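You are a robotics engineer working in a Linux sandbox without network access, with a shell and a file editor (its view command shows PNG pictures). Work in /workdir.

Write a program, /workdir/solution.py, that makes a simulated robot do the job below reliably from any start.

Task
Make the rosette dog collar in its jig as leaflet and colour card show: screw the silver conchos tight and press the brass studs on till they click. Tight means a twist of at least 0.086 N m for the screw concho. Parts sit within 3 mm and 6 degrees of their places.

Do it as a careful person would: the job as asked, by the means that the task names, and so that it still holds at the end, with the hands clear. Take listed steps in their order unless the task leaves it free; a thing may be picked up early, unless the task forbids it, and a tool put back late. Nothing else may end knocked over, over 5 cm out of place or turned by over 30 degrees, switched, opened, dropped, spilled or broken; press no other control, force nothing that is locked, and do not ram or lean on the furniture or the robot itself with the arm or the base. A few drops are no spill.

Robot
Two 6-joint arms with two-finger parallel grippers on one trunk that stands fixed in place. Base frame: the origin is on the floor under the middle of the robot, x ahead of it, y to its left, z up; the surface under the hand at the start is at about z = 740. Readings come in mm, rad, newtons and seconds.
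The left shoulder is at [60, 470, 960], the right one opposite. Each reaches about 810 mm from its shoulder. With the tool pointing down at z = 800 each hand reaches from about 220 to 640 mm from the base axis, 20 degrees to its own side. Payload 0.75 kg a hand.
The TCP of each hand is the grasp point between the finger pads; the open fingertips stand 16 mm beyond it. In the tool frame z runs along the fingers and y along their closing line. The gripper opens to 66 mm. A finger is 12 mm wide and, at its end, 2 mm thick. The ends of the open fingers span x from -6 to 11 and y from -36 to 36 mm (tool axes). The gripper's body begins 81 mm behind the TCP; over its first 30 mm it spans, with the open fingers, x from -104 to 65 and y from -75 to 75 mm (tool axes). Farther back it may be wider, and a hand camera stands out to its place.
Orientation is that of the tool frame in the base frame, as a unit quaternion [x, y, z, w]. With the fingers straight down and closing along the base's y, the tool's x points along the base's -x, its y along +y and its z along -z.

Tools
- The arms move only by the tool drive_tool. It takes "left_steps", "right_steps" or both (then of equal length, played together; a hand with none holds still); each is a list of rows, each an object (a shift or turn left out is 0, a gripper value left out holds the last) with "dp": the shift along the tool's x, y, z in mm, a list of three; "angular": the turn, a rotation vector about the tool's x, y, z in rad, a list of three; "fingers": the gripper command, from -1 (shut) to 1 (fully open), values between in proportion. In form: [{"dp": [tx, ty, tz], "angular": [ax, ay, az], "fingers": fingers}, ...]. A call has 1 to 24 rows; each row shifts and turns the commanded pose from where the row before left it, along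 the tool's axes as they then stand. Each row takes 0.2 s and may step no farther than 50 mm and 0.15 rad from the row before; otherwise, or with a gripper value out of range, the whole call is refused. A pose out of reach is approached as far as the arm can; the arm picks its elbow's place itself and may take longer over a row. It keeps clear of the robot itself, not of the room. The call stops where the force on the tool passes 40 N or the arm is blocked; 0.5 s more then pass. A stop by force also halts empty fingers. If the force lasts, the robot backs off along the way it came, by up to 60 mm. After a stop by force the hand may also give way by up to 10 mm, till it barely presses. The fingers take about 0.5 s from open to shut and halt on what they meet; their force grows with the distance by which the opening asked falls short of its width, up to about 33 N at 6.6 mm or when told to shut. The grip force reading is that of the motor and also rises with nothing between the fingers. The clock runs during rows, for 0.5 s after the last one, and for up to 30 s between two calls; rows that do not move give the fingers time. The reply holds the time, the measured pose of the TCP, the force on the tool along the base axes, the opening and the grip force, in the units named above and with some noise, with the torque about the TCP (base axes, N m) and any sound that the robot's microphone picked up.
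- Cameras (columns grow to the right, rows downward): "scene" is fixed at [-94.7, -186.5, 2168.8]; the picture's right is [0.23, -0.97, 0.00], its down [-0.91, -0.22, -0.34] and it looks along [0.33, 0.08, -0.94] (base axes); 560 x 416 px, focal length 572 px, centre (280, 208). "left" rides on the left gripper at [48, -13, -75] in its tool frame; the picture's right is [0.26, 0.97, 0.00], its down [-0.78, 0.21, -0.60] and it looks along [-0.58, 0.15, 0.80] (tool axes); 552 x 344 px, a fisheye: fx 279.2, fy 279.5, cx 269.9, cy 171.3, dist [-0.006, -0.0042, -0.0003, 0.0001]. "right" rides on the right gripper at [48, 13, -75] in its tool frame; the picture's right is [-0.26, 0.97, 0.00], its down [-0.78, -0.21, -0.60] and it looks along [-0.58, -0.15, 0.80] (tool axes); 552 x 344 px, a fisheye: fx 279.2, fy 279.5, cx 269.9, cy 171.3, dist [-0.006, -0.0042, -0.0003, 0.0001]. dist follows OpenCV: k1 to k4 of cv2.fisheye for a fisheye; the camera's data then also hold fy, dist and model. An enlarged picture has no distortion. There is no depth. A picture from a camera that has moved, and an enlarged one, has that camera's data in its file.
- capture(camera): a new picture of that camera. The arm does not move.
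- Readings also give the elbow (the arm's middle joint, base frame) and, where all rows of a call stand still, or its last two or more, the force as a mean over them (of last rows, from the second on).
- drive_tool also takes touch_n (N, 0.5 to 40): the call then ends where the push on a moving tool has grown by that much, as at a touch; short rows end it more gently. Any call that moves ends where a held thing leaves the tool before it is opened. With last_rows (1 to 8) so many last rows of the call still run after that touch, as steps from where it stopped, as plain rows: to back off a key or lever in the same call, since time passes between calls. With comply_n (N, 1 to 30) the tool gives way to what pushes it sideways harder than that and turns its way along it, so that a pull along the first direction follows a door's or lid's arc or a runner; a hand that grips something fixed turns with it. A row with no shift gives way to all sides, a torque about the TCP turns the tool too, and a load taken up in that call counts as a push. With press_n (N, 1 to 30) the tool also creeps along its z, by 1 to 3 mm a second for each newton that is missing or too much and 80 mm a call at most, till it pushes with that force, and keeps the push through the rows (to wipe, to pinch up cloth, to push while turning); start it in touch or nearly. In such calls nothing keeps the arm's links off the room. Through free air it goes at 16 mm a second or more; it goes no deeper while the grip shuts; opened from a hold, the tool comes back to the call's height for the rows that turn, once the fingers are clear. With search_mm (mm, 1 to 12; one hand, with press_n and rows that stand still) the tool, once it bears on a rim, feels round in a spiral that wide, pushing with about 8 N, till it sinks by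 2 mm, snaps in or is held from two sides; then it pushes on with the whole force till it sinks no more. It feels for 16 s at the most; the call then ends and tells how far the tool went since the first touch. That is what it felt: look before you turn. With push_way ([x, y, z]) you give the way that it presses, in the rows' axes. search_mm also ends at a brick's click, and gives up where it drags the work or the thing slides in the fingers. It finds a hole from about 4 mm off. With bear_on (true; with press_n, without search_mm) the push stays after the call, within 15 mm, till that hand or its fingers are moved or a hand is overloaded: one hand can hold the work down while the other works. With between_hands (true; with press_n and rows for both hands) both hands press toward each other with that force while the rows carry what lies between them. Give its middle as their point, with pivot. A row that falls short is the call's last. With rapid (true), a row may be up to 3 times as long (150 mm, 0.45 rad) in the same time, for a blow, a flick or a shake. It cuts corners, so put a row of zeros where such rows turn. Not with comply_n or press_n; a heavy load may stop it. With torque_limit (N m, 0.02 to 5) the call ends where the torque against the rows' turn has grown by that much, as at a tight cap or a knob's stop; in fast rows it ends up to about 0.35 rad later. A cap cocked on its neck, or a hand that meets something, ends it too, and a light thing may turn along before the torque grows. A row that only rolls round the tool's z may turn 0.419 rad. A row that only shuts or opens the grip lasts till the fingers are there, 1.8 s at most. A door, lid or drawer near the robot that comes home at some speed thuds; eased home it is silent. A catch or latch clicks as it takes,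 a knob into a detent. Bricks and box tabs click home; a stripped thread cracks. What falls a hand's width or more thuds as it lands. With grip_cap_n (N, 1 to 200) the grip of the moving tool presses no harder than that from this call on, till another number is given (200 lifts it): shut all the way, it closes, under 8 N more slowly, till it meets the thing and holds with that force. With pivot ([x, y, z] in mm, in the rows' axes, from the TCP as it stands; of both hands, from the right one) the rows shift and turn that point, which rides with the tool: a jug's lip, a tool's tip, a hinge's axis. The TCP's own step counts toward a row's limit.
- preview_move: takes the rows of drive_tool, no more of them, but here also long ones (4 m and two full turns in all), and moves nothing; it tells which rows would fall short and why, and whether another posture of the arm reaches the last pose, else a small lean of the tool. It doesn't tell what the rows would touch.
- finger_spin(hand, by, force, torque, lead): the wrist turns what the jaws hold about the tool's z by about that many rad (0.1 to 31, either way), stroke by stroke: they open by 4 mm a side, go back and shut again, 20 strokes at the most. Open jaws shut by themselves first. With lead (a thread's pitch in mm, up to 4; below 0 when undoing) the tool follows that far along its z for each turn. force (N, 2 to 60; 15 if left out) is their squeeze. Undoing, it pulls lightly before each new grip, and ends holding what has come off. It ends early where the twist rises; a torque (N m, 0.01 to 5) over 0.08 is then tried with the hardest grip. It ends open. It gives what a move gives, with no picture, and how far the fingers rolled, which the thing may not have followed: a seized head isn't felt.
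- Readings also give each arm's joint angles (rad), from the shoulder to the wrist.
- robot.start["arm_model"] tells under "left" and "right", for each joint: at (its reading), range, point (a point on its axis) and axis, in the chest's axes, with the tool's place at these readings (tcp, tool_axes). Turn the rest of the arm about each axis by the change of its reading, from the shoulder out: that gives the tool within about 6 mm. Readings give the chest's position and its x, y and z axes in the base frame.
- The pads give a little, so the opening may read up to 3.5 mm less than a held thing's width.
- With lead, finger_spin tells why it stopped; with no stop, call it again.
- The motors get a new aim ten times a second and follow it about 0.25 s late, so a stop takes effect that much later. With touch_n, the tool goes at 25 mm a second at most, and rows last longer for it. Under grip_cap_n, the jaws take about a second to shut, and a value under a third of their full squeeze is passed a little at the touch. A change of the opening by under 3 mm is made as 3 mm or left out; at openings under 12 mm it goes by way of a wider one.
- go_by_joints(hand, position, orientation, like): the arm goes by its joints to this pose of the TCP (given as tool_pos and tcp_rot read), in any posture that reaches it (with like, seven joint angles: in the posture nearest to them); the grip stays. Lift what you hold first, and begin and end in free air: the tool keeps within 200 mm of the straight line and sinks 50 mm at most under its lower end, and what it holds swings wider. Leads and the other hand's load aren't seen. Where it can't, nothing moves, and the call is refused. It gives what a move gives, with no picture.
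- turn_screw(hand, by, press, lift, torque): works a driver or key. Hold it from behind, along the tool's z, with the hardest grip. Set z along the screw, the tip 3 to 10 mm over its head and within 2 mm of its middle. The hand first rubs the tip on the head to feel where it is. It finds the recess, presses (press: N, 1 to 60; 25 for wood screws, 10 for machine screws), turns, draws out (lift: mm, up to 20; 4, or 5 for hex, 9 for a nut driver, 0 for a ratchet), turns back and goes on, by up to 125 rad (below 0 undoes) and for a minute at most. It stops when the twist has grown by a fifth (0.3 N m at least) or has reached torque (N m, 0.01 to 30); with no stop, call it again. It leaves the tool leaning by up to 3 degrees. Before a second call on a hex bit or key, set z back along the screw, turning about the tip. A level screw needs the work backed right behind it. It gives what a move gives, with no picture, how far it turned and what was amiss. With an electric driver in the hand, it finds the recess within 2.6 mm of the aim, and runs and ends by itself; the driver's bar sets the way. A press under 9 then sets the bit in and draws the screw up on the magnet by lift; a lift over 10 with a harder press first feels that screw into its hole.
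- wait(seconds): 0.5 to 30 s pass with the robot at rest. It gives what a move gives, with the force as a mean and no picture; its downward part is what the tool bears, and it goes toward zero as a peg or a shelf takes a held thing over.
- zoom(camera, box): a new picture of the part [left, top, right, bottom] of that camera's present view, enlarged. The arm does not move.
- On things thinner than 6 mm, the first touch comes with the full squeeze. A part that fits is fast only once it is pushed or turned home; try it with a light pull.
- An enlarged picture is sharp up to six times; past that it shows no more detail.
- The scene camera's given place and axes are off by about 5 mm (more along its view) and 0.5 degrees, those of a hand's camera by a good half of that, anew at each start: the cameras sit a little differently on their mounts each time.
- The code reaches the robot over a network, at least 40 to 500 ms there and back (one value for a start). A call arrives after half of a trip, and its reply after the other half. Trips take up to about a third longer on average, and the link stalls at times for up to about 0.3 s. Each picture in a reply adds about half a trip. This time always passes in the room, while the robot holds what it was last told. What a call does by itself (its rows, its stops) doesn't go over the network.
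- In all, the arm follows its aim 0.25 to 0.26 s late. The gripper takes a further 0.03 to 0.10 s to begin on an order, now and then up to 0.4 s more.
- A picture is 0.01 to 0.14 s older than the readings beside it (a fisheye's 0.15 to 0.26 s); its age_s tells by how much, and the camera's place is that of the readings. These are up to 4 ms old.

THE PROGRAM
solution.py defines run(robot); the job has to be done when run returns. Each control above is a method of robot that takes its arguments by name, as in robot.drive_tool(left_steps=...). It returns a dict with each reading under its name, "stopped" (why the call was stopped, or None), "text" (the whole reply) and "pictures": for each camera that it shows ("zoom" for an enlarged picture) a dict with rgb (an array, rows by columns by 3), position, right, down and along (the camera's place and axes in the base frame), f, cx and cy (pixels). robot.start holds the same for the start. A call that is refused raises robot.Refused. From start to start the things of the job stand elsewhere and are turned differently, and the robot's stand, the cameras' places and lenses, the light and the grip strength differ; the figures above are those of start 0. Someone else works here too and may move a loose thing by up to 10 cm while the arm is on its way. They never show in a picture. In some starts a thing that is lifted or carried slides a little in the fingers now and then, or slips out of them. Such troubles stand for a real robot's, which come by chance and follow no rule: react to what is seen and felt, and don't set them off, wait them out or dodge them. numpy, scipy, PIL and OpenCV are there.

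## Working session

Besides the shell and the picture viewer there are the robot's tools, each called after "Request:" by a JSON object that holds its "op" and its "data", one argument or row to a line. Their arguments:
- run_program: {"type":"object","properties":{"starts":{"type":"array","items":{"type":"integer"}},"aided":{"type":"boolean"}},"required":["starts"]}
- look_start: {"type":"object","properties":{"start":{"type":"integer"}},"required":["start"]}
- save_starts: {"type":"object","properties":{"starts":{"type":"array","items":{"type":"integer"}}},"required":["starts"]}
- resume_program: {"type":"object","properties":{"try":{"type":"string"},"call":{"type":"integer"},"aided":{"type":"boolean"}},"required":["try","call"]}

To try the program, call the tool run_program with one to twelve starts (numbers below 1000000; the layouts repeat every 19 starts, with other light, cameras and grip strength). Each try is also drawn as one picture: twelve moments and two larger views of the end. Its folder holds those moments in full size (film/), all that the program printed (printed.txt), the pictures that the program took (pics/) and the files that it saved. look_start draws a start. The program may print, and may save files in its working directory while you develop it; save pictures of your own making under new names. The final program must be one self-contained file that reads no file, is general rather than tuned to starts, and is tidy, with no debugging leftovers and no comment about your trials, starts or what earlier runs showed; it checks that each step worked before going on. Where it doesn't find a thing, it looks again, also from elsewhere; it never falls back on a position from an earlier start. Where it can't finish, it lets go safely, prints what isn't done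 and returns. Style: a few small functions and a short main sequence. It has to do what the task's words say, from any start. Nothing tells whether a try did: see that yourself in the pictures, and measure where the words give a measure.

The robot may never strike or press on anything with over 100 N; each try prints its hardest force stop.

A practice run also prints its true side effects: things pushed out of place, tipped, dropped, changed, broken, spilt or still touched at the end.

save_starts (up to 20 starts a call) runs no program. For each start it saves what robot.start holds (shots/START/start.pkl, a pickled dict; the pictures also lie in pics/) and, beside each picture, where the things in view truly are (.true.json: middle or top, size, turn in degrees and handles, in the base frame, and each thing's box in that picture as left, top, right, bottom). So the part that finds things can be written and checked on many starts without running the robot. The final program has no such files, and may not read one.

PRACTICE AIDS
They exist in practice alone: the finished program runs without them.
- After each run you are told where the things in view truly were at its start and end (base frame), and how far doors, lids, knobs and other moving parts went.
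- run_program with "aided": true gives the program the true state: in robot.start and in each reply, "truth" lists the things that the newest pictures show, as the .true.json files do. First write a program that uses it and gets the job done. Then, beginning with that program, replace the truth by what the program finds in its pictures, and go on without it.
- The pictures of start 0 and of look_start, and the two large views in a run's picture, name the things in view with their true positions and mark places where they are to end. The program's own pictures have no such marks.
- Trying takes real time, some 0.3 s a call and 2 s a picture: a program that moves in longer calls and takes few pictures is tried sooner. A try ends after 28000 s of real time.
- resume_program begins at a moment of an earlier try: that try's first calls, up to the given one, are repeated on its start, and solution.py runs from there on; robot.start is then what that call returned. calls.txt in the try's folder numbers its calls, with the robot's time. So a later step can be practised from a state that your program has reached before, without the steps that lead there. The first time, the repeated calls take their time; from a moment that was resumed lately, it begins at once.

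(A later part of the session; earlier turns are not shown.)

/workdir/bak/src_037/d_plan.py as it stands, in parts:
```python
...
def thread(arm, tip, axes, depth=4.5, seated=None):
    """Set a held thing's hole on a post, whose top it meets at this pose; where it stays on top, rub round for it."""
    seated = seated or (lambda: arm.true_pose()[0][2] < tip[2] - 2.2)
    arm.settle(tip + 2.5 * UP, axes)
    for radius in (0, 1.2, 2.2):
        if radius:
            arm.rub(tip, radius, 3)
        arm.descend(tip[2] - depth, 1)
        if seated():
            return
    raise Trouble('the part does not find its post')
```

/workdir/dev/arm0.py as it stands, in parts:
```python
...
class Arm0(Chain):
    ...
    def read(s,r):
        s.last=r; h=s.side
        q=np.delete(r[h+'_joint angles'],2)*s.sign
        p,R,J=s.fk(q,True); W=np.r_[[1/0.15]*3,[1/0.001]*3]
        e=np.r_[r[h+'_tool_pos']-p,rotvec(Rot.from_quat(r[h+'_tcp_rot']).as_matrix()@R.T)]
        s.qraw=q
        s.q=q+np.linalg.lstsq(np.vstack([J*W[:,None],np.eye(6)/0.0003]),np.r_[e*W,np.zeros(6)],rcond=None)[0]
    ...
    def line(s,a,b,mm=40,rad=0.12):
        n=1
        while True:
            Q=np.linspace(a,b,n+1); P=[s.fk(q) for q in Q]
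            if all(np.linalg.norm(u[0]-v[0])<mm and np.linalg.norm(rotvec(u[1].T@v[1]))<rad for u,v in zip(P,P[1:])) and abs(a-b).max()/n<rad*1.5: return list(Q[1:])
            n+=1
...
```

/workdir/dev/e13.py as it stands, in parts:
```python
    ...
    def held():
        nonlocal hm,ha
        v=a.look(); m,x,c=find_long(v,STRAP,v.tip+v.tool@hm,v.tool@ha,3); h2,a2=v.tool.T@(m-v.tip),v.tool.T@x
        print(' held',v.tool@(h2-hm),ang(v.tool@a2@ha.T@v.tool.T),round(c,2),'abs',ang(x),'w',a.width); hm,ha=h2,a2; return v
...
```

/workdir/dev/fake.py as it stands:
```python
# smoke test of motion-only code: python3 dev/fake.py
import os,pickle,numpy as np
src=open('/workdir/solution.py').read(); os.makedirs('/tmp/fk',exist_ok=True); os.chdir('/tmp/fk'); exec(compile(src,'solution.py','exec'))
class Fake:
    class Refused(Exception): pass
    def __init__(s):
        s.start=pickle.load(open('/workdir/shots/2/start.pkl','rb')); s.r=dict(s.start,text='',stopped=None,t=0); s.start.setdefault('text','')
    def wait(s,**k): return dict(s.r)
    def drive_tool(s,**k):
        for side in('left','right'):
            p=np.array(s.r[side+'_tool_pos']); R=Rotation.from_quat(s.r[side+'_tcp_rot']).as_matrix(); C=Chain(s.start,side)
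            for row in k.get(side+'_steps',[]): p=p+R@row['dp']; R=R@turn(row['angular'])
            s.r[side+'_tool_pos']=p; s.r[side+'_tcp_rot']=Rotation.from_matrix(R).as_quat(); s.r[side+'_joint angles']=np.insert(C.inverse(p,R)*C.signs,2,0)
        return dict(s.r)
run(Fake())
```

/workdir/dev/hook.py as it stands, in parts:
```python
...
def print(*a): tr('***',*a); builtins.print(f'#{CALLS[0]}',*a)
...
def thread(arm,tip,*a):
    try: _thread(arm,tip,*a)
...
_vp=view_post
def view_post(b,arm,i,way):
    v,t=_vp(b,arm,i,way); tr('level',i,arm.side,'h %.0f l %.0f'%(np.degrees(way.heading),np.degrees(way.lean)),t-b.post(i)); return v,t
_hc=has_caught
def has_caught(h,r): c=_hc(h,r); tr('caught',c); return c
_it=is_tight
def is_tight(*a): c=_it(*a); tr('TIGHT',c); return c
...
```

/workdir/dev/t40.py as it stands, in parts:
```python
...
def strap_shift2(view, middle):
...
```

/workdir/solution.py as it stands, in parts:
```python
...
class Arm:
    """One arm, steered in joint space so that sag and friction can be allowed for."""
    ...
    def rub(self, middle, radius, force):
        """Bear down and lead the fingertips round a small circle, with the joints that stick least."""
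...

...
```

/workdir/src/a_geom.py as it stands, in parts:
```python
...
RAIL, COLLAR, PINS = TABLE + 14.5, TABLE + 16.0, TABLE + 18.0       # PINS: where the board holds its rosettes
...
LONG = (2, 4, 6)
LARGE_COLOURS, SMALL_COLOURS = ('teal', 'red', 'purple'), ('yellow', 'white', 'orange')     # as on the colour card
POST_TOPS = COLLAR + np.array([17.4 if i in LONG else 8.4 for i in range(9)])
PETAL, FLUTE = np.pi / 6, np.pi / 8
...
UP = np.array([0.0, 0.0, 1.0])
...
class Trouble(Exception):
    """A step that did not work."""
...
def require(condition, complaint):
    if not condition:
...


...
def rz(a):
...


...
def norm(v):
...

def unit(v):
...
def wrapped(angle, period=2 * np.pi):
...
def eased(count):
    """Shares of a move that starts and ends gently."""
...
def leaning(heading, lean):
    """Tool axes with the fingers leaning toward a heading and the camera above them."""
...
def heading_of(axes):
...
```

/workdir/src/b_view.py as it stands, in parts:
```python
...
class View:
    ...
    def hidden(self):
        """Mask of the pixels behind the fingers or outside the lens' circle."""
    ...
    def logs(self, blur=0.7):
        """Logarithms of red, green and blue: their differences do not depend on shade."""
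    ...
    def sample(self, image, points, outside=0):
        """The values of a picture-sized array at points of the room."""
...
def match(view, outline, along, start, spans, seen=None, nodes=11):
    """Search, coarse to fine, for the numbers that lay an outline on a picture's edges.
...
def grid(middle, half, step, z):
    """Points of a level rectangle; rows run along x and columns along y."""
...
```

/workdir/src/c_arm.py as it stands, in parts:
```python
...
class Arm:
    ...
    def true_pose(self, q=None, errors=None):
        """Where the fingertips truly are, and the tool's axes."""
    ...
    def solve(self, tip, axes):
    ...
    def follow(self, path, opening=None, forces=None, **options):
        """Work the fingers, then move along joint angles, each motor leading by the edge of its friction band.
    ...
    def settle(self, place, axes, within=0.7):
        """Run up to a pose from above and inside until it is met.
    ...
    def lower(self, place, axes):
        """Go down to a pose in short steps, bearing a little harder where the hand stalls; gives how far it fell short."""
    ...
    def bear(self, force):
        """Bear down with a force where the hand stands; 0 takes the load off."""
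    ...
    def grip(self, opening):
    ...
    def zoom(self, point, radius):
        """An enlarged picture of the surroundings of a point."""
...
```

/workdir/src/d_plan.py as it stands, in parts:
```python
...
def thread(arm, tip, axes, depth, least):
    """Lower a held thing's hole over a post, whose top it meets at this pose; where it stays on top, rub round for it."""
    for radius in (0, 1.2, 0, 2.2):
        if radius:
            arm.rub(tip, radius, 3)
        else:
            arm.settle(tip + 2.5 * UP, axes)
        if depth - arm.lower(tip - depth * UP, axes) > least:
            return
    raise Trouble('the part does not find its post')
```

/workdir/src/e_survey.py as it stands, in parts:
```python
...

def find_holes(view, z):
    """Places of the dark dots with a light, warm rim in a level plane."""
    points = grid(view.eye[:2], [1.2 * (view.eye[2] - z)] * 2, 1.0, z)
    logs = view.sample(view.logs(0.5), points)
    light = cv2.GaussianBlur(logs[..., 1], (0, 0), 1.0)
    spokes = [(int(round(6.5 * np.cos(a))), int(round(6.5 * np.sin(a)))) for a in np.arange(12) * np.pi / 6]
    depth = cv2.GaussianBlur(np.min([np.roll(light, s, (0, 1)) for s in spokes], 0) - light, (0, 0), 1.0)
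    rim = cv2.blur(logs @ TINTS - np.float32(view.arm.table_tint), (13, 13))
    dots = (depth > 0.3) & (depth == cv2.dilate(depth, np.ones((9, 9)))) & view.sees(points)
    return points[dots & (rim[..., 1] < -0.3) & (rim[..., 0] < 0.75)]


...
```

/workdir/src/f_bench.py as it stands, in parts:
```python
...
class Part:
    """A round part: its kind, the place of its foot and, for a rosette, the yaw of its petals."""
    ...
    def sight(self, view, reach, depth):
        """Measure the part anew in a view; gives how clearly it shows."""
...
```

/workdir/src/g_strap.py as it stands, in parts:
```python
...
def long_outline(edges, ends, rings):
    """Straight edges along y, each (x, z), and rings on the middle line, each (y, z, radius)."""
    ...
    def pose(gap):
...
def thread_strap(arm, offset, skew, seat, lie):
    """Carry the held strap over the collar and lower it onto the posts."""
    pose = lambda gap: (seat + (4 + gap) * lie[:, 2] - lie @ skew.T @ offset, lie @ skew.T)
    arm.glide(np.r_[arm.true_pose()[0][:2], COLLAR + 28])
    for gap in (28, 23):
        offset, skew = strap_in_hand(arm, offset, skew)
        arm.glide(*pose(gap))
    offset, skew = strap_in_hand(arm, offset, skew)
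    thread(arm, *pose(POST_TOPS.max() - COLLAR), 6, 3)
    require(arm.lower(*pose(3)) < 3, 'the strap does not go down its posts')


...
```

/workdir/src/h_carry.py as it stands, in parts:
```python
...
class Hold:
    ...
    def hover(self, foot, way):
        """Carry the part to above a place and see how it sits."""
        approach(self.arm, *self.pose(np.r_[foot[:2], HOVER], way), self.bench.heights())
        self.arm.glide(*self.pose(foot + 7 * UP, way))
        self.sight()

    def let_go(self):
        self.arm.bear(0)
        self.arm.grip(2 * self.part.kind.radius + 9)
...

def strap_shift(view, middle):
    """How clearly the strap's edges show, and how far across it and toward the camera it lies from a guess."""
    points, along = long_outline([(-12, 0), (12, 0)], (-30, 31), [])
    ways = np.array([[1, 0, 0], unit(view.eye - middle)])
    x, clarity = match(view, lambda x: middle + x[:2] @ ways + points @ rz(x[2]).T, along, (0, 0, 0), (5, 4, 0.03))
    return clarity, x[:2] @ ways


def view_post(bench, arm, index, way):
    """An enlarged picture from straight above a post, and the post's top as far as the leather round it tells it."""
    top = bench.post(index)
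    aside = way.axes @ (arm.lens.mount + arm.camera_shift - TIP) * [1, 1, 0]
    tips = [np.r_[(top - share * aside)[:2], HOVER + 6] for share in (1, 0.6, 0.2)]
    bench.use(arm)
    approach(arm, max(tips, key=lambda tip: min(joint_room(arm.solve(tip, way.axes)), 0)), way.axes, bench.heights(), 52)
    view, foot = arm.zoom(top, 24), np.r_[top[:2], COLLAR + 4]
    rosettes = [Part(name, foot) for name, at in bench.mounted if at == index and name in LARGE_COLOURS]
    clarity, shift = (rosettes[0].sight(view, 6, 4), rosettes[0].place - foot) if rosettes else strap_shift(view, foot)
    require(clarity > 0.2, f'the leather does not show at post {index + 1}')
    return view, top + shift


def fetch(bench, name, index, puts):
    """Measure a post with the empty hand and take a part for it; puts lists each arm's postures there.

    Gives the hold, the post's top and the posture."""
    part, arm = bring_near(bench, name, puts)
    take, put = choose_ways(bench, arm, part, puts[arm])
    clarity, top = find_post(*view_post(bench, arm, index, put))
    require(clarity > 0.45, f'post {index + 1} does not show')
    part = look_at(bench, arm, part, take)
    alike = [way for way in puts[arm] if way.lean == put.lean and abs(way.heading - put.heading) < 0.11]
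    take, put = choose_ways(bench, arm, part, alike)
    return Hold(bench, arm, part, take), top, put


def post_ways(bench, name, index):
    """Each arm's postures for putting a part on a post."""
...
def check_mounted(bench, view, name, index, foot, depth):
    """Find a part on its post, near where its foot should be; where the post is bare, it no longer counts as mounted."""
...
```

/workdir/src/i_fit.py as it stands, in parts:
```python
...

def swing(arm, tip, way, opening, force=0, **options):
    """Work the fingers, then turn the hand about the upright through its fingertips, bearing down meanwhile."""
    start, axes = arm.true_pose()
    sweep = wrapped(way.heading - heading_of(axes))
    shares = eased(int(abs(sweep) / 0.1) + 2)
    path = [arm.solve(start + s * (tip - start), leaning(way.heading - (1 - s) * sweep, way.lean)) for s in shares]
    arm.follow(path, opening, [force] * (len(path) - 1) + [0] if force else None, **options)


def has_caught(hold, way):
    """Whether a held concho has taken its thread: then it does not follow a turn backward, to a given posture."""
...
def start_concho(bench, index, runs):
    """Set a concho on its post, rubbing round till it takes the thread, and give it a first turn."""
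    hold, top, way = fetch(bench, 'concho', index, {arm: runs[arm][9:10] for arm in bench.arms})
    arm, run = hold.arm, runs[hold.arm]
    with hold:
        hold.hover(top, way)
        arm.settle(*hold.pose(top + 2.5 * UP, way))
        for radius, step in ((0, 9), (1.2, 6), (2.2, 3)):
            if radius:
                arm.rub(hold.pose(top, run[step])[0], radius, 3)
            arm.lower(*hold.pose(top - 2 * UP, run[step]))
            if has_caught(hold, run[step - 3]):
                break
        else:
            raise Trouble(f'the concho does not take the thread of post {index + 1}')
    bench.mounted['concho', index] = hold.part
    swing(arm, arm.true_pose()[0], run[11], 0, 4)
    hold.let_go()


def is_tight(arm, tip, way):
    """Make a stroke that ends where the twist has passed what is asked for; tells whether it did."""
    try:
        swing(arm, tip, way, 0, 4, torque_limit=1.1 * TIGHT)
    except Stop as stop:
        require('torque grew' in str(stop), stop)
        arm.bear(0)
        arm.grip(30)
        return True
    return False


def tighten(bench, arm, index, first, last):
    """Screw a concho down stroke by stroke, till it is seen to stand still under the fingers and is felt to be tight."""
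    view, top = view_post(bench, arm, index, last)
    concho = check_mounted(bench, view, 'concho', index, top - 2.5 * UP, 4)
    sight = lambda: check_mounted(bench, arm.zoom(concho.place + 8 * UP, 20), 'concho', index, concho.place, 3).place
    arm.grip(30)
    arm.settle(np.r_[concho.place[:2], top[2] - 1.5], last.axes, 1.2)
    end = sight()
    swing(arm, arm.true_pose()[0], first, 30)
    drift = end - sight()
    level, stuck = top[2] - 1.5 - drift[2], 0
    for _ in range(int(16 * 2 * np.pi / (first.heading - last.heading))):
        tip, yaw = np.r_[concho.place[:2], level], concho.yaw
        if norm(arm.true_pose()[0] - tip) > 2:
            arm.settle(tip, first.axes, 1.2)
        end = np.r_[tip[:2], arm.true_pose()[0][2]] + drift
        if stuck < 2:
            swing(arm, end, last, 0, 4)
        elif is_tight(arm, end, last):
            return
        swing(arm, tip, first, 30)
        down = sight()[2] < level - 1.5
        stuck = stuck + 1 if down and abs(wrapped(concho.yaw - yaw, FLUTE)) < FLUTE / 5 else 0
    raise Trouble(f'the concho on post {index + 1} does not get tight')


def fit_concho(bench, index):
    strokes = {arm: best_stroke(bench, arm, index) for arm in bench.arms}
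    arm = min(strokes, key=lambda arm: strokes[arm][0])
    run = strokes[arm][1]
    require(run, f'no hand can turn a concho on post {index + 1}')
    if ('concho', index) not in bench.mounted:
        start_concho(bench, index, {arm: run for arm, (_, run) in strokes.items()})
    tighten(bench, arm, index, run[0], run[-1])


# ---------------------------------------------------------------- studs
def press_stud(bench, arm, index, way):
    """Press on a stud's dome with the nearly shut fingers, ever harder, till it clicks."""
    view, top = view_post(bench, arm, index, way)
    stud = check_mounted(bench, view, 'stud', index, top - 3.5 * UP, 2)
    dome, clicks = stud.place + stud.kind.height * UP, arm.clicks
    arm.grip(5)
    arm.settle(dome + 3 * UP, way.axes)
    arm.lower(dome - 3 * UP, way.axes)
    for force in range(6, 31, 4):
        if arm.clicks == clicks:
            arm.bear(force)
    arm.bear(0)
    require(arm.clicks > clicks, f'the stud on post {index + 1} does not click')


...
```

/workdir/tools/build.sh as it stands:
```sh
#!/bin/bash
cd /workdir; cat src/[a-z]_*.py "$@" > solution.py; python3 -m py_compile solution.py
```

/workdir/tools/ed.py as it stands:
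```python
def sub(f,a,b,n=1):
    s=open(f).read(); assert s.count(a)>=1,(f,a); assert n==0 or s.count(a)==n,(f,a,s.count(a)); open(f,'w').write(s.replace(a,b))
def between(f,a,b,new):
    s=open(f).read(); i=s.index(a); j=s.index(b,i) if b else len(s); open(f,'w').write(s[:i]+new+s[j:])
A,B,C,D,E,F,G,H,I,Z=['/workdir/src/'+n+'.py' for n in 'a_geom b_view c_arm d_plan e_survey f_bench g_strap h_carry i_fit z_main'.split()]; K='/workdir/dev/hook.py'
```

View /tmp/m.png

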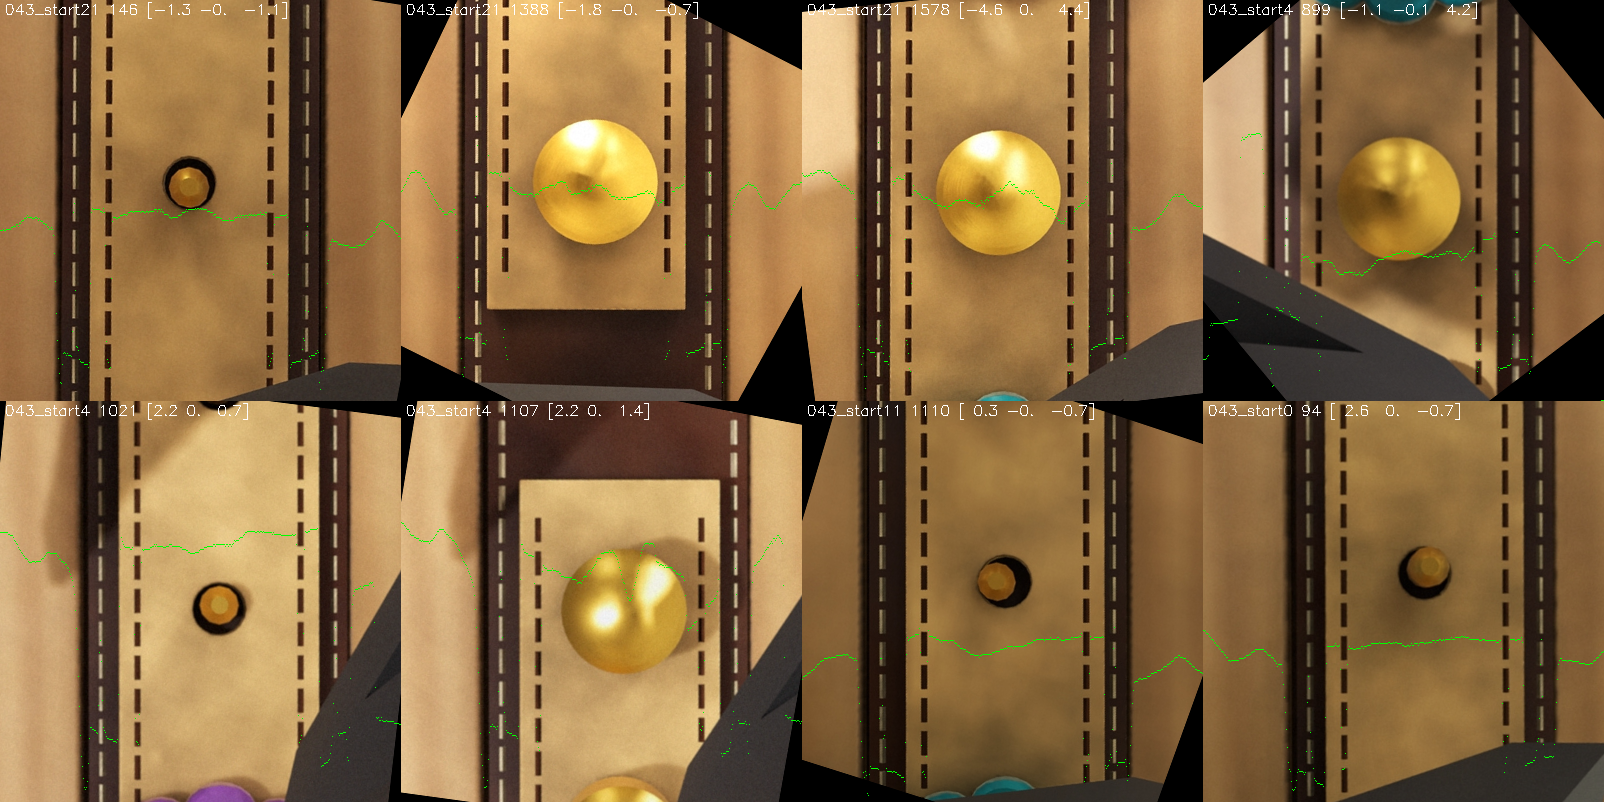

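```bash
cd /workdir; python3 - <<'E'
exec(open('/workdir/tools/ed.py').read())
between('/workdir/dev/t40.py','def strap_shift2','LIGHT=','''def strap_shift2(view, middle):
    points, along = long_outline([(side * x, 0) for side in (-1, 1) for x in (9.45, 10.15, 12, 12)], (-24, 25), [])
    ways = np.array([[1, 0, 0], unit(view.eye - middle)])
    x, clarity = match(view, lambda x: middle + x[:2] @ ways + points @ rz(x[2]).T, along, (0, 0, 0), (5, 4, 0.03), nodes=15)
    return clarity, x[:2] @ ways
''')
E
python3 dev/t40.py 043_start21 043_start4 043_start11 043_start0 | awk '{printf "%s %s | ", substr($1,10), $2; $1="";$2=""; print}' | sed 's/stud on post/s/; s/rosette//'
```

```text
21 146 |   large teal  left 0.80 [-1.33 -0. -1.08] | 0.76 [-1.32 -0. -0.98]
21 179 |   large red  left 0.84 [-1.34 -0. -0.86] | 0.76 [-1.34 -0. -1.05]
21 239 |   large purple  right 0.78 [ 0.16 0.02 -1.81] | 0.72 [ 0.15 0.02 -1.92]
21 1357 |   s 1 left 0.60 [-1.2 -0.02 -0.96] | 0.60 [-1.22 -0.02 -1.12]
21 1388 |   s 1 left 0.64 [-1.84 -0. -0.7 ] | 0.44 [-2.18 0.02 4.71] <<<
21 1411 |   s 1 left 0.64 [-1.08 0.01 -1.69] | 0.49 [-3.23 -0.01 3.65] <<<
21 1429 |   s 2 left 0.82 [-1.06 0.01 -1.47] | 0.56 [-1.45 -0.02 3.46] <<<
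21 1457 |   s 2 left 0.76 [-0.96 -0.01 -1.03] | 0.76 [-0.97 -0.01 -1.31]
21 1481 |   s 2 left 0.78 [-1.75 -0. -1.21] | 0.76 [-1.75 -0.01 -1.66]
21 1506 |   s 2 left 0.77 [-0.82 0. -1.19] | 0.77 [-0.83 0. -1.21]
21 1529 |   s 2 left 0.78 [-0.8 0. -1.23] | 0.75 [-0.79 0.01 -1.36]
21 1550 |   s 4 left 0.76 [-1.67 -0.01 -0.99] | 0.74 [-1.68 -0.01 -1.07]
21 1578 |   s 4 left 0.62 [-4.57 0.04 4.43] | 0.72 [-1.54 -0.01 -1.04] <<<
21 1583 |   s 4 left 0.62 [-4.17 -0. 0.19] | 0.74 [-1.51 0.01 -1.11] <<<
21 1605 |   s 6 right 0.72 [ 0.59 0.01 -1.58] | 0.69 [ 0.59 0.01 -2.13]
21 1642 |   s 6 right 0.76 [-0.01 0.01 -1.51] | 0.76 [-0. 0.02 -1.92]
21 1660 |   s 8 right 0.74 [-0.29 0. -1.04] | 0.73 [-0.32 0. -0.22]
21 1691 |   s 8 right 0.72 [-0.34 0.02 -1.49] | 0.55 [-0.8 -0.05 3.09] <<<
21 1714 |   s 8 right 0.72 [-0.4 0. -1.12] | 0.71 [-0.4 0. -0.79]
21 1737 |   s 8 right 0.72 [-1.17 0.02 -1.39] | 0.70 [-1.18 0.02 -1.36]
21 1761 |   s 8 right 0.72 [-0.96 0.01 -1.83] | 0.56 [-1.43 -0.02 3.52] <<<
21 1779 |   s 9 right 0.62 [-0.55 0.01 -0.88] | 0.60 [-0.55 0.01 -1.24]
21 1811 |   s 9 right 0.64 [ 0.4 0.01 -1.21] | 0.46 [-2.83 -0.05 5.36] <<<
4 93 |   large teal  left 0.68 [-0.91 0.01 -1.98] | 0.65 [-0.93 0.01 -2.41]
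4 126 |   large red  left 0.68 [-1.17 0.01 -1.8 ] | 0.61 [-1.19 0.01 -1.92]
4 160 |   large purple  left 0.70 [-1.07 0. -1.73] | 0.65 [-1.11 0. -2.22]
4 822 |   s 1 left 0.57 [-0.19 0.01 -2.77] | 0.59 [-0.2 0.01 -3.31]
4 853 |   s 1 left 0.62 [-0.31 -0. -2.11] | 0.45 [-0.74 0. 2.79] <<<
4 870 |   s 2 left 0.70 [ 0.09 -0. -2.93] | 0.67 [ 0.09 -0. -3.12]
4 899 |   s 2 left 0.49 [-1.1 -0.05 4.2 ] | 0.62 [-0.6 0.03 -2.43] <<<
4 918 |   s 4 left 0.67 [-1.12 0. -2.09] | 0.68 [-1.16 0. -1.36]
4 947 |   s 4 left 0.64 [-0.84 0. -2.26] | 0.65 [-0.86 0. -2.78]
4 966 |   s 6 right 0.67 [0.56 0.02 0.99] | 0.64 [0.56 0.01 0.63]
4 1001 |   s 6 left 0.64 [-0.85 0.02 -1.87] | 0.59 [-0.86 0.03 -2.31]
4 1021 |   s 8 right 0.65 [2.23 0. 0.74] | 0.65 [2.22 0. 0.26]
4 1052 |   s 8 right 0.64 [0.42 0.01 0.69] | 0.60 [0.46 0. 0.01]
4 1076 |   s 9 right 0.65 [0.66 0. 0.57] | 0.61 [0.63 0. 0.22]
4 1107 |   s 9 right 0.46 [2.16 0.01 1.42] | 0.48 [2.18 0. 0.64]
11 98 |   large teal  left 0.78 [-1.29 0. -0.39] | 0.70 [-1.29 0. -0.58]
11 131 |   large red  left 0.89 [-0.92 -0.01 -0.9 ] | 0.80 [-0.93 -0.01 -0.71]
11 169 |   large purple  left 0.82 [-2.08 0. -0.15] | 0.75 [-2.12 0. -0.33]
11 1012 |   s 1 left 0.66 [ 0.92 -0. -0.79] | 0.61 [ 0.91 -0. -0.97]
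11 1041 |   s 1 left 0.57 [ 0.21 0.01 -0.37] | 0.54 [ 0.19 0.01 -0.59]
11 1062 |   s 2 left 0.84 [ 1.37 -0. -0.78] | 0.78 [ 1.38 -0. -0.96]
11 1091 |   s 2 left 0.80 [ 1.43 -0. -0.75] | 0.80 [ 1.43 -0. -0.93]
11 1110 |   s 4 left 0.76 [ 0.33 -0. -0.67] | 0.70 [ 0.3 -0.01 -2.64] <<<
11 1139 |   s 4 left 0.75 [ 0.49 0. -0.45] | 0.69 [ 0.48 0. -0.57]
11 1160 |   s 4 left 0.76 [ 0.54 -0.01 -0.89] | 0.72 [ 0.53 -0.01 -0.89]
11 1184 |   s 4 left 0.70 [ 0.89 0. -0.31] | 0.66 [ 0.89 0.01 -0.58]
11 1205 |   s 4 left 0.76 [ 0.08 0. -0.21] | 0.74 [ 0.09 0. -0.47]
11 1227 |   s 6 left 0.80 [ 0. 0.01 -0.6 ] | 0.77 [-0.01 0.01 -0.77]
11 1261 |   s 6 right 0.61 [ 1.23 -0.02 -2.5 ] | 0.48 [1.42 0.02 1.98] <<<
11 1282 |   s 6 right 0.68 [ 1.43 0.04 -2.2 ] | 0.68 [ 1.42 0.04 -2.09]
11 1303 |   s 8 right 0.62 [ 1.07 0.05 -2.67] | 0.64 [ 1.05 0.06 -3.43]
11 1332 |   s 8 right 0.61 [ 0.98 0.03 -2.67] | 0.62 [ 0.98 0.04 -3.23]
11 1352 |   s 9 right 0.71 [ 1.22 0.03 -2.59] | 0.67 [ 1.2 0.03 -2.78]
11 1382 |   s 9 right 0.68 [ 1.3 0.02 -2.18] | 0.61 [ 1.28 0.03 -2.5 ]
0 94 |   large teal  left 0.74 [ 2.56 0.01 -0.67] | 0.69 [ 2.55 0. -0.22]
0 125 |   large red  left 0.88 [ 2.75 -0.01 -1.21] | 0.79 [ 2.74 -0.01 -1.35]
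0 184 |   large purple  right 0.90 [ 0.14 -0.02 -1.94] | 0.76 [ 0.13 -0.02 -2.17]
```

```bash
cd /workdir; python3 - <<'E'
exec(open('/workdir/tools/ed.py').read())
between('/workdir/dev/t40.py','def strap_shift2','LIGHT=','''def strap_shift2(view, middle):
    light, seen = view.logs()[..., 1], 1 - view.hidden()
    band = np.float32(np.interp(abs(np.linspace(-13.5, 13.5, 541)), [9.3, 9.6, 10, 10.3, 11.85, 12.15], [1, .3, .3, 1, 1, 0]))
    fits = []
    for foot in middle + np.outer(np.linspace(-5, 5, 41), unit(view.eye - middle)):
        points = grid(foot[:2], (19.5, 12), 0.05, foot[2])[:, ::10]
        weights = view.sample(seen, points) + np.float32(1e-4)
        scores = cv2.matchTemplate(np.average(view.sample(light, points), 1, weights), band, cv2.TM_CCOEFF_NORMED)
        fits.append((scores.max(), foot - middle + [0.05 * scores.argmax() - 6, 0, 0]))
    return max(fits, key=lambda fit: fit[0])
''')
E
time python3 dev/t40.py 043_start21 043_start4 043_start11 043_start0 | awk '{printf "%s %s | ", substr($1,10), $2; $1="";$2=""; print}' | sed 's/stud on post/s/; s/rosette//'
```

```text
21 146 |   large teal  left 0.80 [-1.33 -0. -1.08] | 0.96 [-1.3 -0. -1. ]
21 179 |   large red  left 0.84 [-1.34 -0. -0.86] | 0.94 [-1.35 -0. -1. ]
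21 239 |   large purple  right 0.78 [ 0.16 0.02 -1.81] | 0.96 [ 0.17 0.02 -2. ]
21 1357 |   s 1 left 0.60 [-1.2 -0.02 -0.96] | 0.92 [-1.2 -0.02 -1. ]
21 1388 |   s 1 left 0.64 [-1.84 -0. -0.7 ] | 0.94 [-1.85 -0. -1. ]
21 1411 |   s 1 left 0.64 [-1.08 0.01 -1.69] | 0.94 [-1.05 0.01 -1.75]
21 1429 |   s 2 left 0.82 [-1.06 0.01 -1.47] | 0.92 [-1.04 0.01 -1.75]
21 1457 |   s 2 left 0.76 [-0.96 -0.01 -1.03] | 0.92 [-0.96 -0.01 -1.25]
21 1481 |   s 2 left 0.78 [-1.75 -0. -1.21] | 0.92 [-1.76 -0.01 -1.5 ]
21 1506 |   s 2 left 0.77 [-0.82 0. -1.19] | 0.92 [-0.81 0. -1.5 ]
21 1529 |   s 2 left 0.78 [-0.8 0. -1.23] | 0.93 [-0.75 0.01 -1.75]
21 1550 |   s 4 left 0.76 [-1.67 -0.01 -0.99] | 0.91 [-1.65 -0.01 -1.25]
21 1578 |   s 4 left 0.62 [-4.57 0.04 4.43] | 0.94 [-1.54 -0.01 -1.5 ] <<<
21 1583 |   s 4 left 0.62 [-4.17 -0. 0.19] | 0.93 [-1.5 0.01 -1.5 ] <<<
21 1605 |   s 6 right 0.72 [ 0.59 0.01 -1.58] | 0.92 [ 0.63 0.01 -2.25]
21 1642 |   s 6 right 0.76 [-0.01 0.01 -1.51] | 0.96 [ 0.01 0.02 -2.25]
21 1660 |   s 8 right 0.74 [-0.29 0. -1.04] | 0.94 [-0.24 0. -1.5 ]
21 1691 |   s 8 right 0.72 [-0.34 0.02 -1.49] | 0.96 [-0.33 0.03 -2. ]
21 1714 |   s 8 right 0.72 [-0.4 0. -1.12] | 0.96 [-0.39 0.01 -1.75]
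21 1737 |   s 8 right 0.72 [-1.17 0.02 -1.39] | 0.96 [-1.14 0.03 -2.25]
21 1761 |   s 8 right 0.72 [-0.96 0.01 -1.83] | 0.96 [-0.92 0.01 -2.5 ]
21 1779 |   s 9 right 0.62 [-0.55 0.01 -0.88] | 0.93 [-0.54 0.01 -1.5 ]
21 1811 |   s 9 right 0.64 [ 0.4 0.01 -1.21] | 0.96 [ 0.43 0.02 -1.75]
4 93 |   large teal  left 0.68 [-0.91 0.01 -1.98] | 0.88 [-0.89 0.01 -3. ] <<<
4 126 |   large red  left 0.68 [-1.17 0.01 -1.8 ] | 0.92 [-1.16 0.01 -2.5 ]
4 160 |   large purple  left 0.70 [-1.07 0. -1.73] | 0.95 [-1.08 0. -2. ]
4 822 |   s 1 left 0.57 [-0.19 0.01 -2.77] | 0.89 [-0.19 0.01 -3.5 ]
4 853 |   s 1 left 0.62 [-0.31 -0. -2.11] | 0.94 [-0.29 -0. -3. ]
4 870 |   s 2 left 0.70 [ 0.09 -0. -2.93] | 0.93 [ 0.08 -0. -3.5 ]
4 899 |   s 2 left 0.49 [-1.1 -0.05 4.2 ] | 0.89 [-0.56 0.04 -3. ] <<<
4 918 |   s 4 left 0.67 [-1.12 0. -2.09] | 0.91 [-1.14 0. -2.5 ]
4 947 |   s 4 left 0.64 [-0.84 0. -2.26] | 0.93 [-0.83 0. -3. ]
4 966 |   s 6 right 0.67 [0.56 0.02 0.99] | 0.95 [0.54 0.02 0.75]
4 1001 |   s 6 left 0.64 [-0.85 0.02 -1.87] | 0.93 [-0.82 0.03 -2.25]
4 1021 |   s 8 right 0.65 [2.23 0. 0.74] | 0.96 [2.2 0. 0.5]
4 1052 |   s 8 right 0.64 [0.42 0.01 0.69] | 0.93 [0.45 0. 0. ]
4 1076 |   s 9 right 0.65 [0.66 0. 0.57] | 0.95 [0.65 0. 0.25]
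4 1107 |   s 9 right 0.46 [2.16 0.01 1.42] | 0.97 [2.2 0. 0.25] <<<
11 98 |   large teal  left 0.78 [-1.29 0. -0.39] | 0.95 [-1.3 0. -0.75]
11 131 |   large red  left 0.89 [-0.92 -0.01 -0.9 ] | 0.95 [-0.9 -0.01 -0.75]
11 169 |   large purple  left 0.82 [-2.08 0. -0.15] | 0.91 [-2.1 0.01 -0.75]
11 1012 |   s 1 left 0.66 [ 0.92 -0. -0.79] | 0.92 [ 0.9 -0. -0.75]
11 1041 |   s 1 left 0.57 [ 0.21 0.01 -0.37] | 0.94 [ 0.19 0.01 -0.75]
11 1062 |   s 2 left 0.84 [ 1.37 -0. -0.78] | 0.91 [ 1.36 -0. -0.75]
11 1091 |   s 2 left 0.80 [ 1.43 -0. -0.75] | 0.95 [ 1.45 -0. -1. ]
11 1110 |   s 4 left 0.76 [ 0.33 -0. -0.67] | 0.90 [ 0.35 -0. -0.75]
11 1139 |   s 4 left 0.75 [ 0.49 0. -0.45] | 0.92 [ 0.5 0. -0.5]
11 1160 |   s 4 left 0.76 [ 0.54 -0.01 -0.89] | 0.91 [ 0.55 -0.01 -1. ]
11 1184 |   s 4 left 0.70 [ 0.89 0. -0.31] | 0.91 [ 0.9 0.01 -0.5 ]
11 1205 |   s 4 left 0.76 [ 0.08 0. -0.21] | 0.92 [ 0.1 0. -0.5]
11 1227 |   s 6 left 0.80 [ 0. 0.01 -0.6 ] | 0.90 [ 0. 0. -0.5]
11 1261 |   s 6 right 0.61 [ 1.23 -0.02 -2.5 ] | 0.88 [ 1.26 -0.02 -2.25]
11 1282 |   s 6 right 0.68 [ 1.43 0.04 -2.2 ] | 0.88 [ 1.41 0.04 -2.25]
11 1303 |   s 8 right 0.62 [ 1.07 0.05 -2.67] | 0.87 [ 1.04 0.05 -2.75]
11 1332 |   s 8 right 0.61 [ 0.98 0.03 -2.67] | 0.86 [ 1.01 0.03 -3. ]
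11 1352 |   s 9 right 0.71 [ 1.22 0.03 -2.59] | 0.92 [ 1.22 0.03 -2.75]
11 1382 |   s 9 right 0.68 [ 1.3 0.02 -2.18] | 0.89 [ 1.33 0.03 -2.5 ]
0 94 |   large teal  left 0.74 [ 2.56 0.01 -0.67] | 0.94 [ 2.56 0.01 -0.75]
0 125 |   large red  left 0.88 [ 2.75 -0.01 -1.21] | 0.94 [ 2.76 -0.01 -1.5 ]
0 184 |   large purple  right 0.90 [ 0.14 -0.02 -1.94] | 0.95 [ 0.16 -0.02 -2. ]
real	0m25.724s
user	0m24.078s
sys	0m1.328s
```

```bash
cd /workdir; cat > /tmp/e.py <<'E'
exec(open('/workdir/tools/ed.py').read())
between(H,'def strap_shift(','def view_post(','')
sub(E,'def find_holes(','''def find_band(view, guess):
    """How clearly the strap shows from above, as a stitched light band on the dark collar, and a place on its middle line."""
    light, seen = np.exp(view.logs()[..., 1]), 1 - view.hidden()
    band = np.interp(abs(np.linspace(-13.5, 13.5, 541)), [9.3, 9.6, 10, 10.3, 11.85, 12.15], [1, .3, .3, 1, 1, 0])
    fits = []
    for place in guess + np.outer(np.linspace(-6, 6, 41), unit(view.eye - guess)):
        points = grid(place[:2], (19.5, 12), 0.05, place[2])[:, ::10]
        profile = np.average(view.sample(light, points), 1, view.sample(seen, points) + 1e-4)
        scores = cv2.matchTemplate(np.float32(profile), np.float32(band), cv2.TM_CCOEFF_NORMED)
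        fits.append((scores.max(), place + [0.05 * scores.argmax() - 6, 0, 0]))
    return max(fits, key=lambda fit: fit[0])


def find_holes(''')
between(H,"    rosettes = [Part(name, foot) for name, at","\n\ndef fetch(",'''    if any((name, index) in bench.mounted for name in LARGE_COLOURS):
        rosette = Part(LARGE_COLOURS[LONG.index(index)], foot)
        shows, place = rosette.sight(view, 6, 4) > 0.2, rosette.place
    else:
        clarity, place = find_band(view, foot)
        shows = clarity > 0.7
    require(shows, f'the leather does not show at post {index + 1}')
    return view, top + place - foot
''')
between(D,"    for radius in (0, 1.2, 0, 2.2):","        if depth - arm.lower",'''    for radius in (0, 1.2, 2.2):
        if radius:
            arm.rub(tip, radius, 3)
''')
sub(H,'''        """Carry the part to above a place and see how it sits."""''','''        """Carry the part to above a place, see how it sits and come to rest just over the place."""''')
sub(H,'''        self.sight()

    def let_go''','''        self.sight()
        self.arm.settle(*self.pose(foot + 2.5 * UP, way))

    def let_go''')
sub(I,"        arm.settle(*hold.pose(top + 2.5 * UP, way))\n","")
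sub(G,'''    thread(arm, *pose(POST_TOPS.max() - COLLAR), 6, 3)
    require(arm.lower(*pose(3)) < 3, 'the strap does not go down its posts')
''','''    arm.settle(*pose(POST_TOPS.max() - COLLAR + 2.5))
    for top in (POST_TOPS.max(), POST_TOPS.min()):
        thread(arm, *pose(top - COLLAR), 5.6, 2.7)
''')
between(I,"def swing(","def has_caught",'''def swing(arm, tip, way, opening, force=0, **options):
    """Work the fingers, then turn the hand about the upright through its fingertips, bearing down meanwhile."""
    start, axes = arm.true_pose()
    sweep = wrapped(way.heading - heading_of(axes))
    shares = eased(int(abs(sweep) / 0.1) + 2)
    path = [arm.solve(start + s * (tip - start), leaning(way.heading - (1 - s) * sweep, way.lean)) for s in shares]
    arm.follow(path, opening, [force] * (len(path) - 1) + [0] if force else None, **options)


''')
sub(I,"swing(arm, tip, way, 0, 4, torque_limit","swing(arm, tip, way, 0, 1.5, torque_limit")
between(I,"def tighten(","def fit_concho",'''def view_mounted(bench, arm, name, index, way):
    """A part on its post as seen from straight above, and the post's top."""
    view, top = view_post(bench, arm, index, way)
    return check_mounted(bench, view, name, index, top - 2.5 * UP, 4), top


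def tighten(bench, arm, index, first, last):
    """Screw a concho down stroke by stroke, till it is seen to stand still under the fingers and is felt to be tight."""
    end = view_mounted(bench, arm, 'concho', index, last)[0].place
    concho, top = view_mounted(bench, arm, 'concho', index, first)
    drift, stuck = end - concho.place, 0        # the two postures have the concho at slightly different places
    arm.grip(30)
    for _ in range(int(16 * 2 * np.pi / (first.heading - last.heading))):
        tip, yaw = concho.place + 4 * UP, concho.yaw
        if norm(arm.true_pose()[0] - tip) > 1.8:
            arm.settle(tip, first.axes, 1.0)
        end = np.r_[tip[:2], arm.true_pose()[0][2]] + drift
        if stuck < 2:
            swing(arm, end, last, 0, 1.5)
        elif is_tight(arm, end, last):
            return
        swing(arm, tip, first, 30)
        check_mounted(bench, arm.zoom(concho.place + 8 * UP, 20), 'concho', index, concho.place, 3)
        still = abs(wrapped(concho.yaw - yaw, FLUTE)) < FLUTE / 5
        stuck = stuck + 1 if still and concho.place[2] < top[2] - 2.5 else 0
    raise Trouble(f'the concho on post {index + 1} does not get tight')


''')
between(I,"def press_stud(",None,'''def press(arm, most):
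    """Bear down ever harder, till there is a click or the fingers slide."""
    start, clicks = arm.true_pose()[0], arm.clicks
    for force in range(6, most + 1, 4):
        if arm.clicks == clicks and norm((arm.true_pose()[0] - start) * [1, 1, 0.5]) < 2.2:
            arm.bear(force)
    arm.bear(0)


def set_stud(bench, index, puts):
    """Fetch a stud, lower it over its post and press it on as it is held."""
    hold, top, way = fetch(bench, 'stud', index, puts)
    with hold:
        hold.hover(top, way)
        thread(hold.arm, *hold.pose(top, way), 6, 2)
    bench.mounted['stud', index] = hold.part
    press(hold.arm, 18)
    hold.let_go()


def push_dome(bench, index, puts):
    """Press on a stud that sits loose on its post, with the nearly shut fingers."""
    arm = min(filter(puts.get, puts), key=lambda arm: puts[arm][0].cost)
    way = puts[arm][0]
    stud = view_mounted(bench, arm, 'stud', index, way)[0]
    dome = stud.place + stud.kind.height * UP + rz(way.heading) @ [1.7, 0, 0]
    arm.grip(5)
    arm.settle(dome + 3 * UP, way.axes)
    arm.lower(dome - 3 * UP, way.axes)
    press(arm, 22)


def fit_stud(bench, index):
    clicks = lambda: sum(arm.clicks for arm in bench.arms)
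    before, puts = bench.clicks_before.setdefault(index, clicks()), post_ways(bench, 'stud', index)
    if ('stud', index) not in bench.mounted:
        set_stud(bench, index, puts)
    if clicks() == before:
        push_dome(bench, index, puts)
    require(clicks() > before, f'the stud on post {index + 1} does not click')
''')
E
python3 /tmp/e.py; grep -n "clicks" src/*.py; grep -h "heard" runs/0[34]*/trace.txt | sed 's/^#[0-9]* //' | sort | uniq -c
```

```text
src/c_arm.py:13:        self.table_tint, self.clicks = np.zeros(2), 0
src/c_arm.py:31:        self.clicks += any(line.startswith('heard') and ('snap' in line or 'click' in line)
src/i_fit.py:121:    start, clicks = arm.true_pose()[0], arm.clicks
src/i_fit.py:123:        if arm.clicks == clicks and norm((arm.true_pose()[0] - start) * [1, 1, 0.5]) < 2.2:
src/i_fit.py:152:    clicks = lambda: sum(arm.clicks for arm in bench.arms)
src/i_fit.py:153:    before, puts = bench.clicks_before.setdefault(index, clicks()), post_ways(bench, 'stud', index)
src/i_fit.py:156:    if clicks() == before:
src/i_fit.py:158:    require(clicks() > before, f'the stud on post {index + 1} does not click')
     18 !!  ['heard: snap']
```

```bash
cd /workdir; cat > /tmp/e.py <<'E'
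exec(open('/workdir/tools/ed.py').read())
sub(C,"self.table_tint, self.clicks = np.zeros(2), 0","self.table_tint, self.clicked = np.zeros(2), False")
sub(C,'''        self.clicks += any(line.startswith('heard') and ('snap' in line or 'click' in line)
                           for line in''','''        self.clicked |= any(line.startswith('heard') and ('snap' in line or 'click' in line)
                            for line in''')
sub(I,"    start, clicks = arm.true_pose()[0], arm.clicks\n","    start = arm.true_pose()[0]\n")
sub(I,"if arm.clicks == clicks and norm","if not arm.clicked and norm")
between(I,"def fit_stud(",None,'''def fit_stud(bench, index):
    clicked, puts = lambda: any(arm.clicked for arm in bench.arms), post_ways(bench, 'stud', index)
    if ('stud', index) not in bench.mounted:
        for arm in bench.arms:
            arm.clicked = False
        set_stud(bench, index, puts)
    if not clicked():
        push_dome(bench, index, puts)
    require(clicked(), f'the stud on post {index + 1} does not click')
''')
E
python3 /tmp/e.py
tools/build.sh dev/hook.py; timeout 120 python3 dev/fake.py 2>&1 | tail -5
```

```text
  File "solution.py", line 923, in find_jig
  File "solution.py", line 918, in look_from
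  File "solution.py", line 591, in look
  File "solution.py", line 1566, in f
AttributeError: 'Fake' object has no attribute 'capture'
```

```bash
cd /workdir; cat > tools/lint.py <<'E'
import symtable,builtins,sys,ast,re,glob
src=''.join(open(f).read() for f in sorted(glob.glob('/workdir/src/[a-z]_*.py')))
top=symtable.symtable(src,'s','exec'); G={s.get_name() for s in top.get_symbols() if s.is_assigned() or s.is_imported() or s.is_namespace()}; used=set()
def walk(t):
    for s in t.get_symbols():
        n=s.get_name()
        if s.is_referenced() and (s.is_global() or t is top):
            used.add(n)
            if n not in G and not hasattr(builtins,n): print('undefined',n,'in',t.get_name())
    if t.get_type()=='function':
        free={n for c in t.get_children() for n in c.get_identifiers()}
        for s in t.get_symbols():
            if s.is_local() and not s.is_referenced() and s.get_name() not in free and s.get_name() not in('_','self','.0'): print('unused local',s.get_name(),'in',t.get_name())
    for c in t.get_children(): walk(c)
walk(top); print('unused globals',G-used-{'run'})
for n in ast.walk(ast.parse(src)):
    if isinstance(n,ast.ClassDef):
        for m in n.body:
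            if isinstance(m,ast.FunctionDef) and not m.name.startswith('__') and len(re.findall(r'\.'+m.name+r'\b',src))==0: print('unused method',m.name)
print('lines',src.count('\n'),'long',sum(len(l)>125 for l in src.split('\n')))
E
python3 tools/lint.py; free -m
```

```text
unused local width in finger_points
unused local side in finger_points
unused local points in rings
unused local points in petals
unused local along in petals
unused local field in find_concho
unused local green in spot_jig
unused local warm in spot_jig
unused local spread in calibrate
unused local reaches in calibrate
unused local step in box_points
unused local opening in postures
unused local hand in travel
unused local points in table_tint
unused local out in look_round
unused local in_view in scan
unused local ys in long_outline
unused local puts in pair_ways
unused local cost in pair_ways
unused local laid in lambda
unused local ways in bring_near
unused local aside in view_post
unused local part in post_ways
unused local ways in best_stroke
unused local lean in best_stroke
unused local first in best_stroke
unused local tip in swing
unused local start in swing
unused globals {'fit_rosette', 'fit_stud', 'YELLOW', 'fit_concho'}
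lines 1500 long 3
               total        used        free      shared  buff/cache   available
Mem:            3987         387        3414          13         416        3599
Swap:              0           0           0
```

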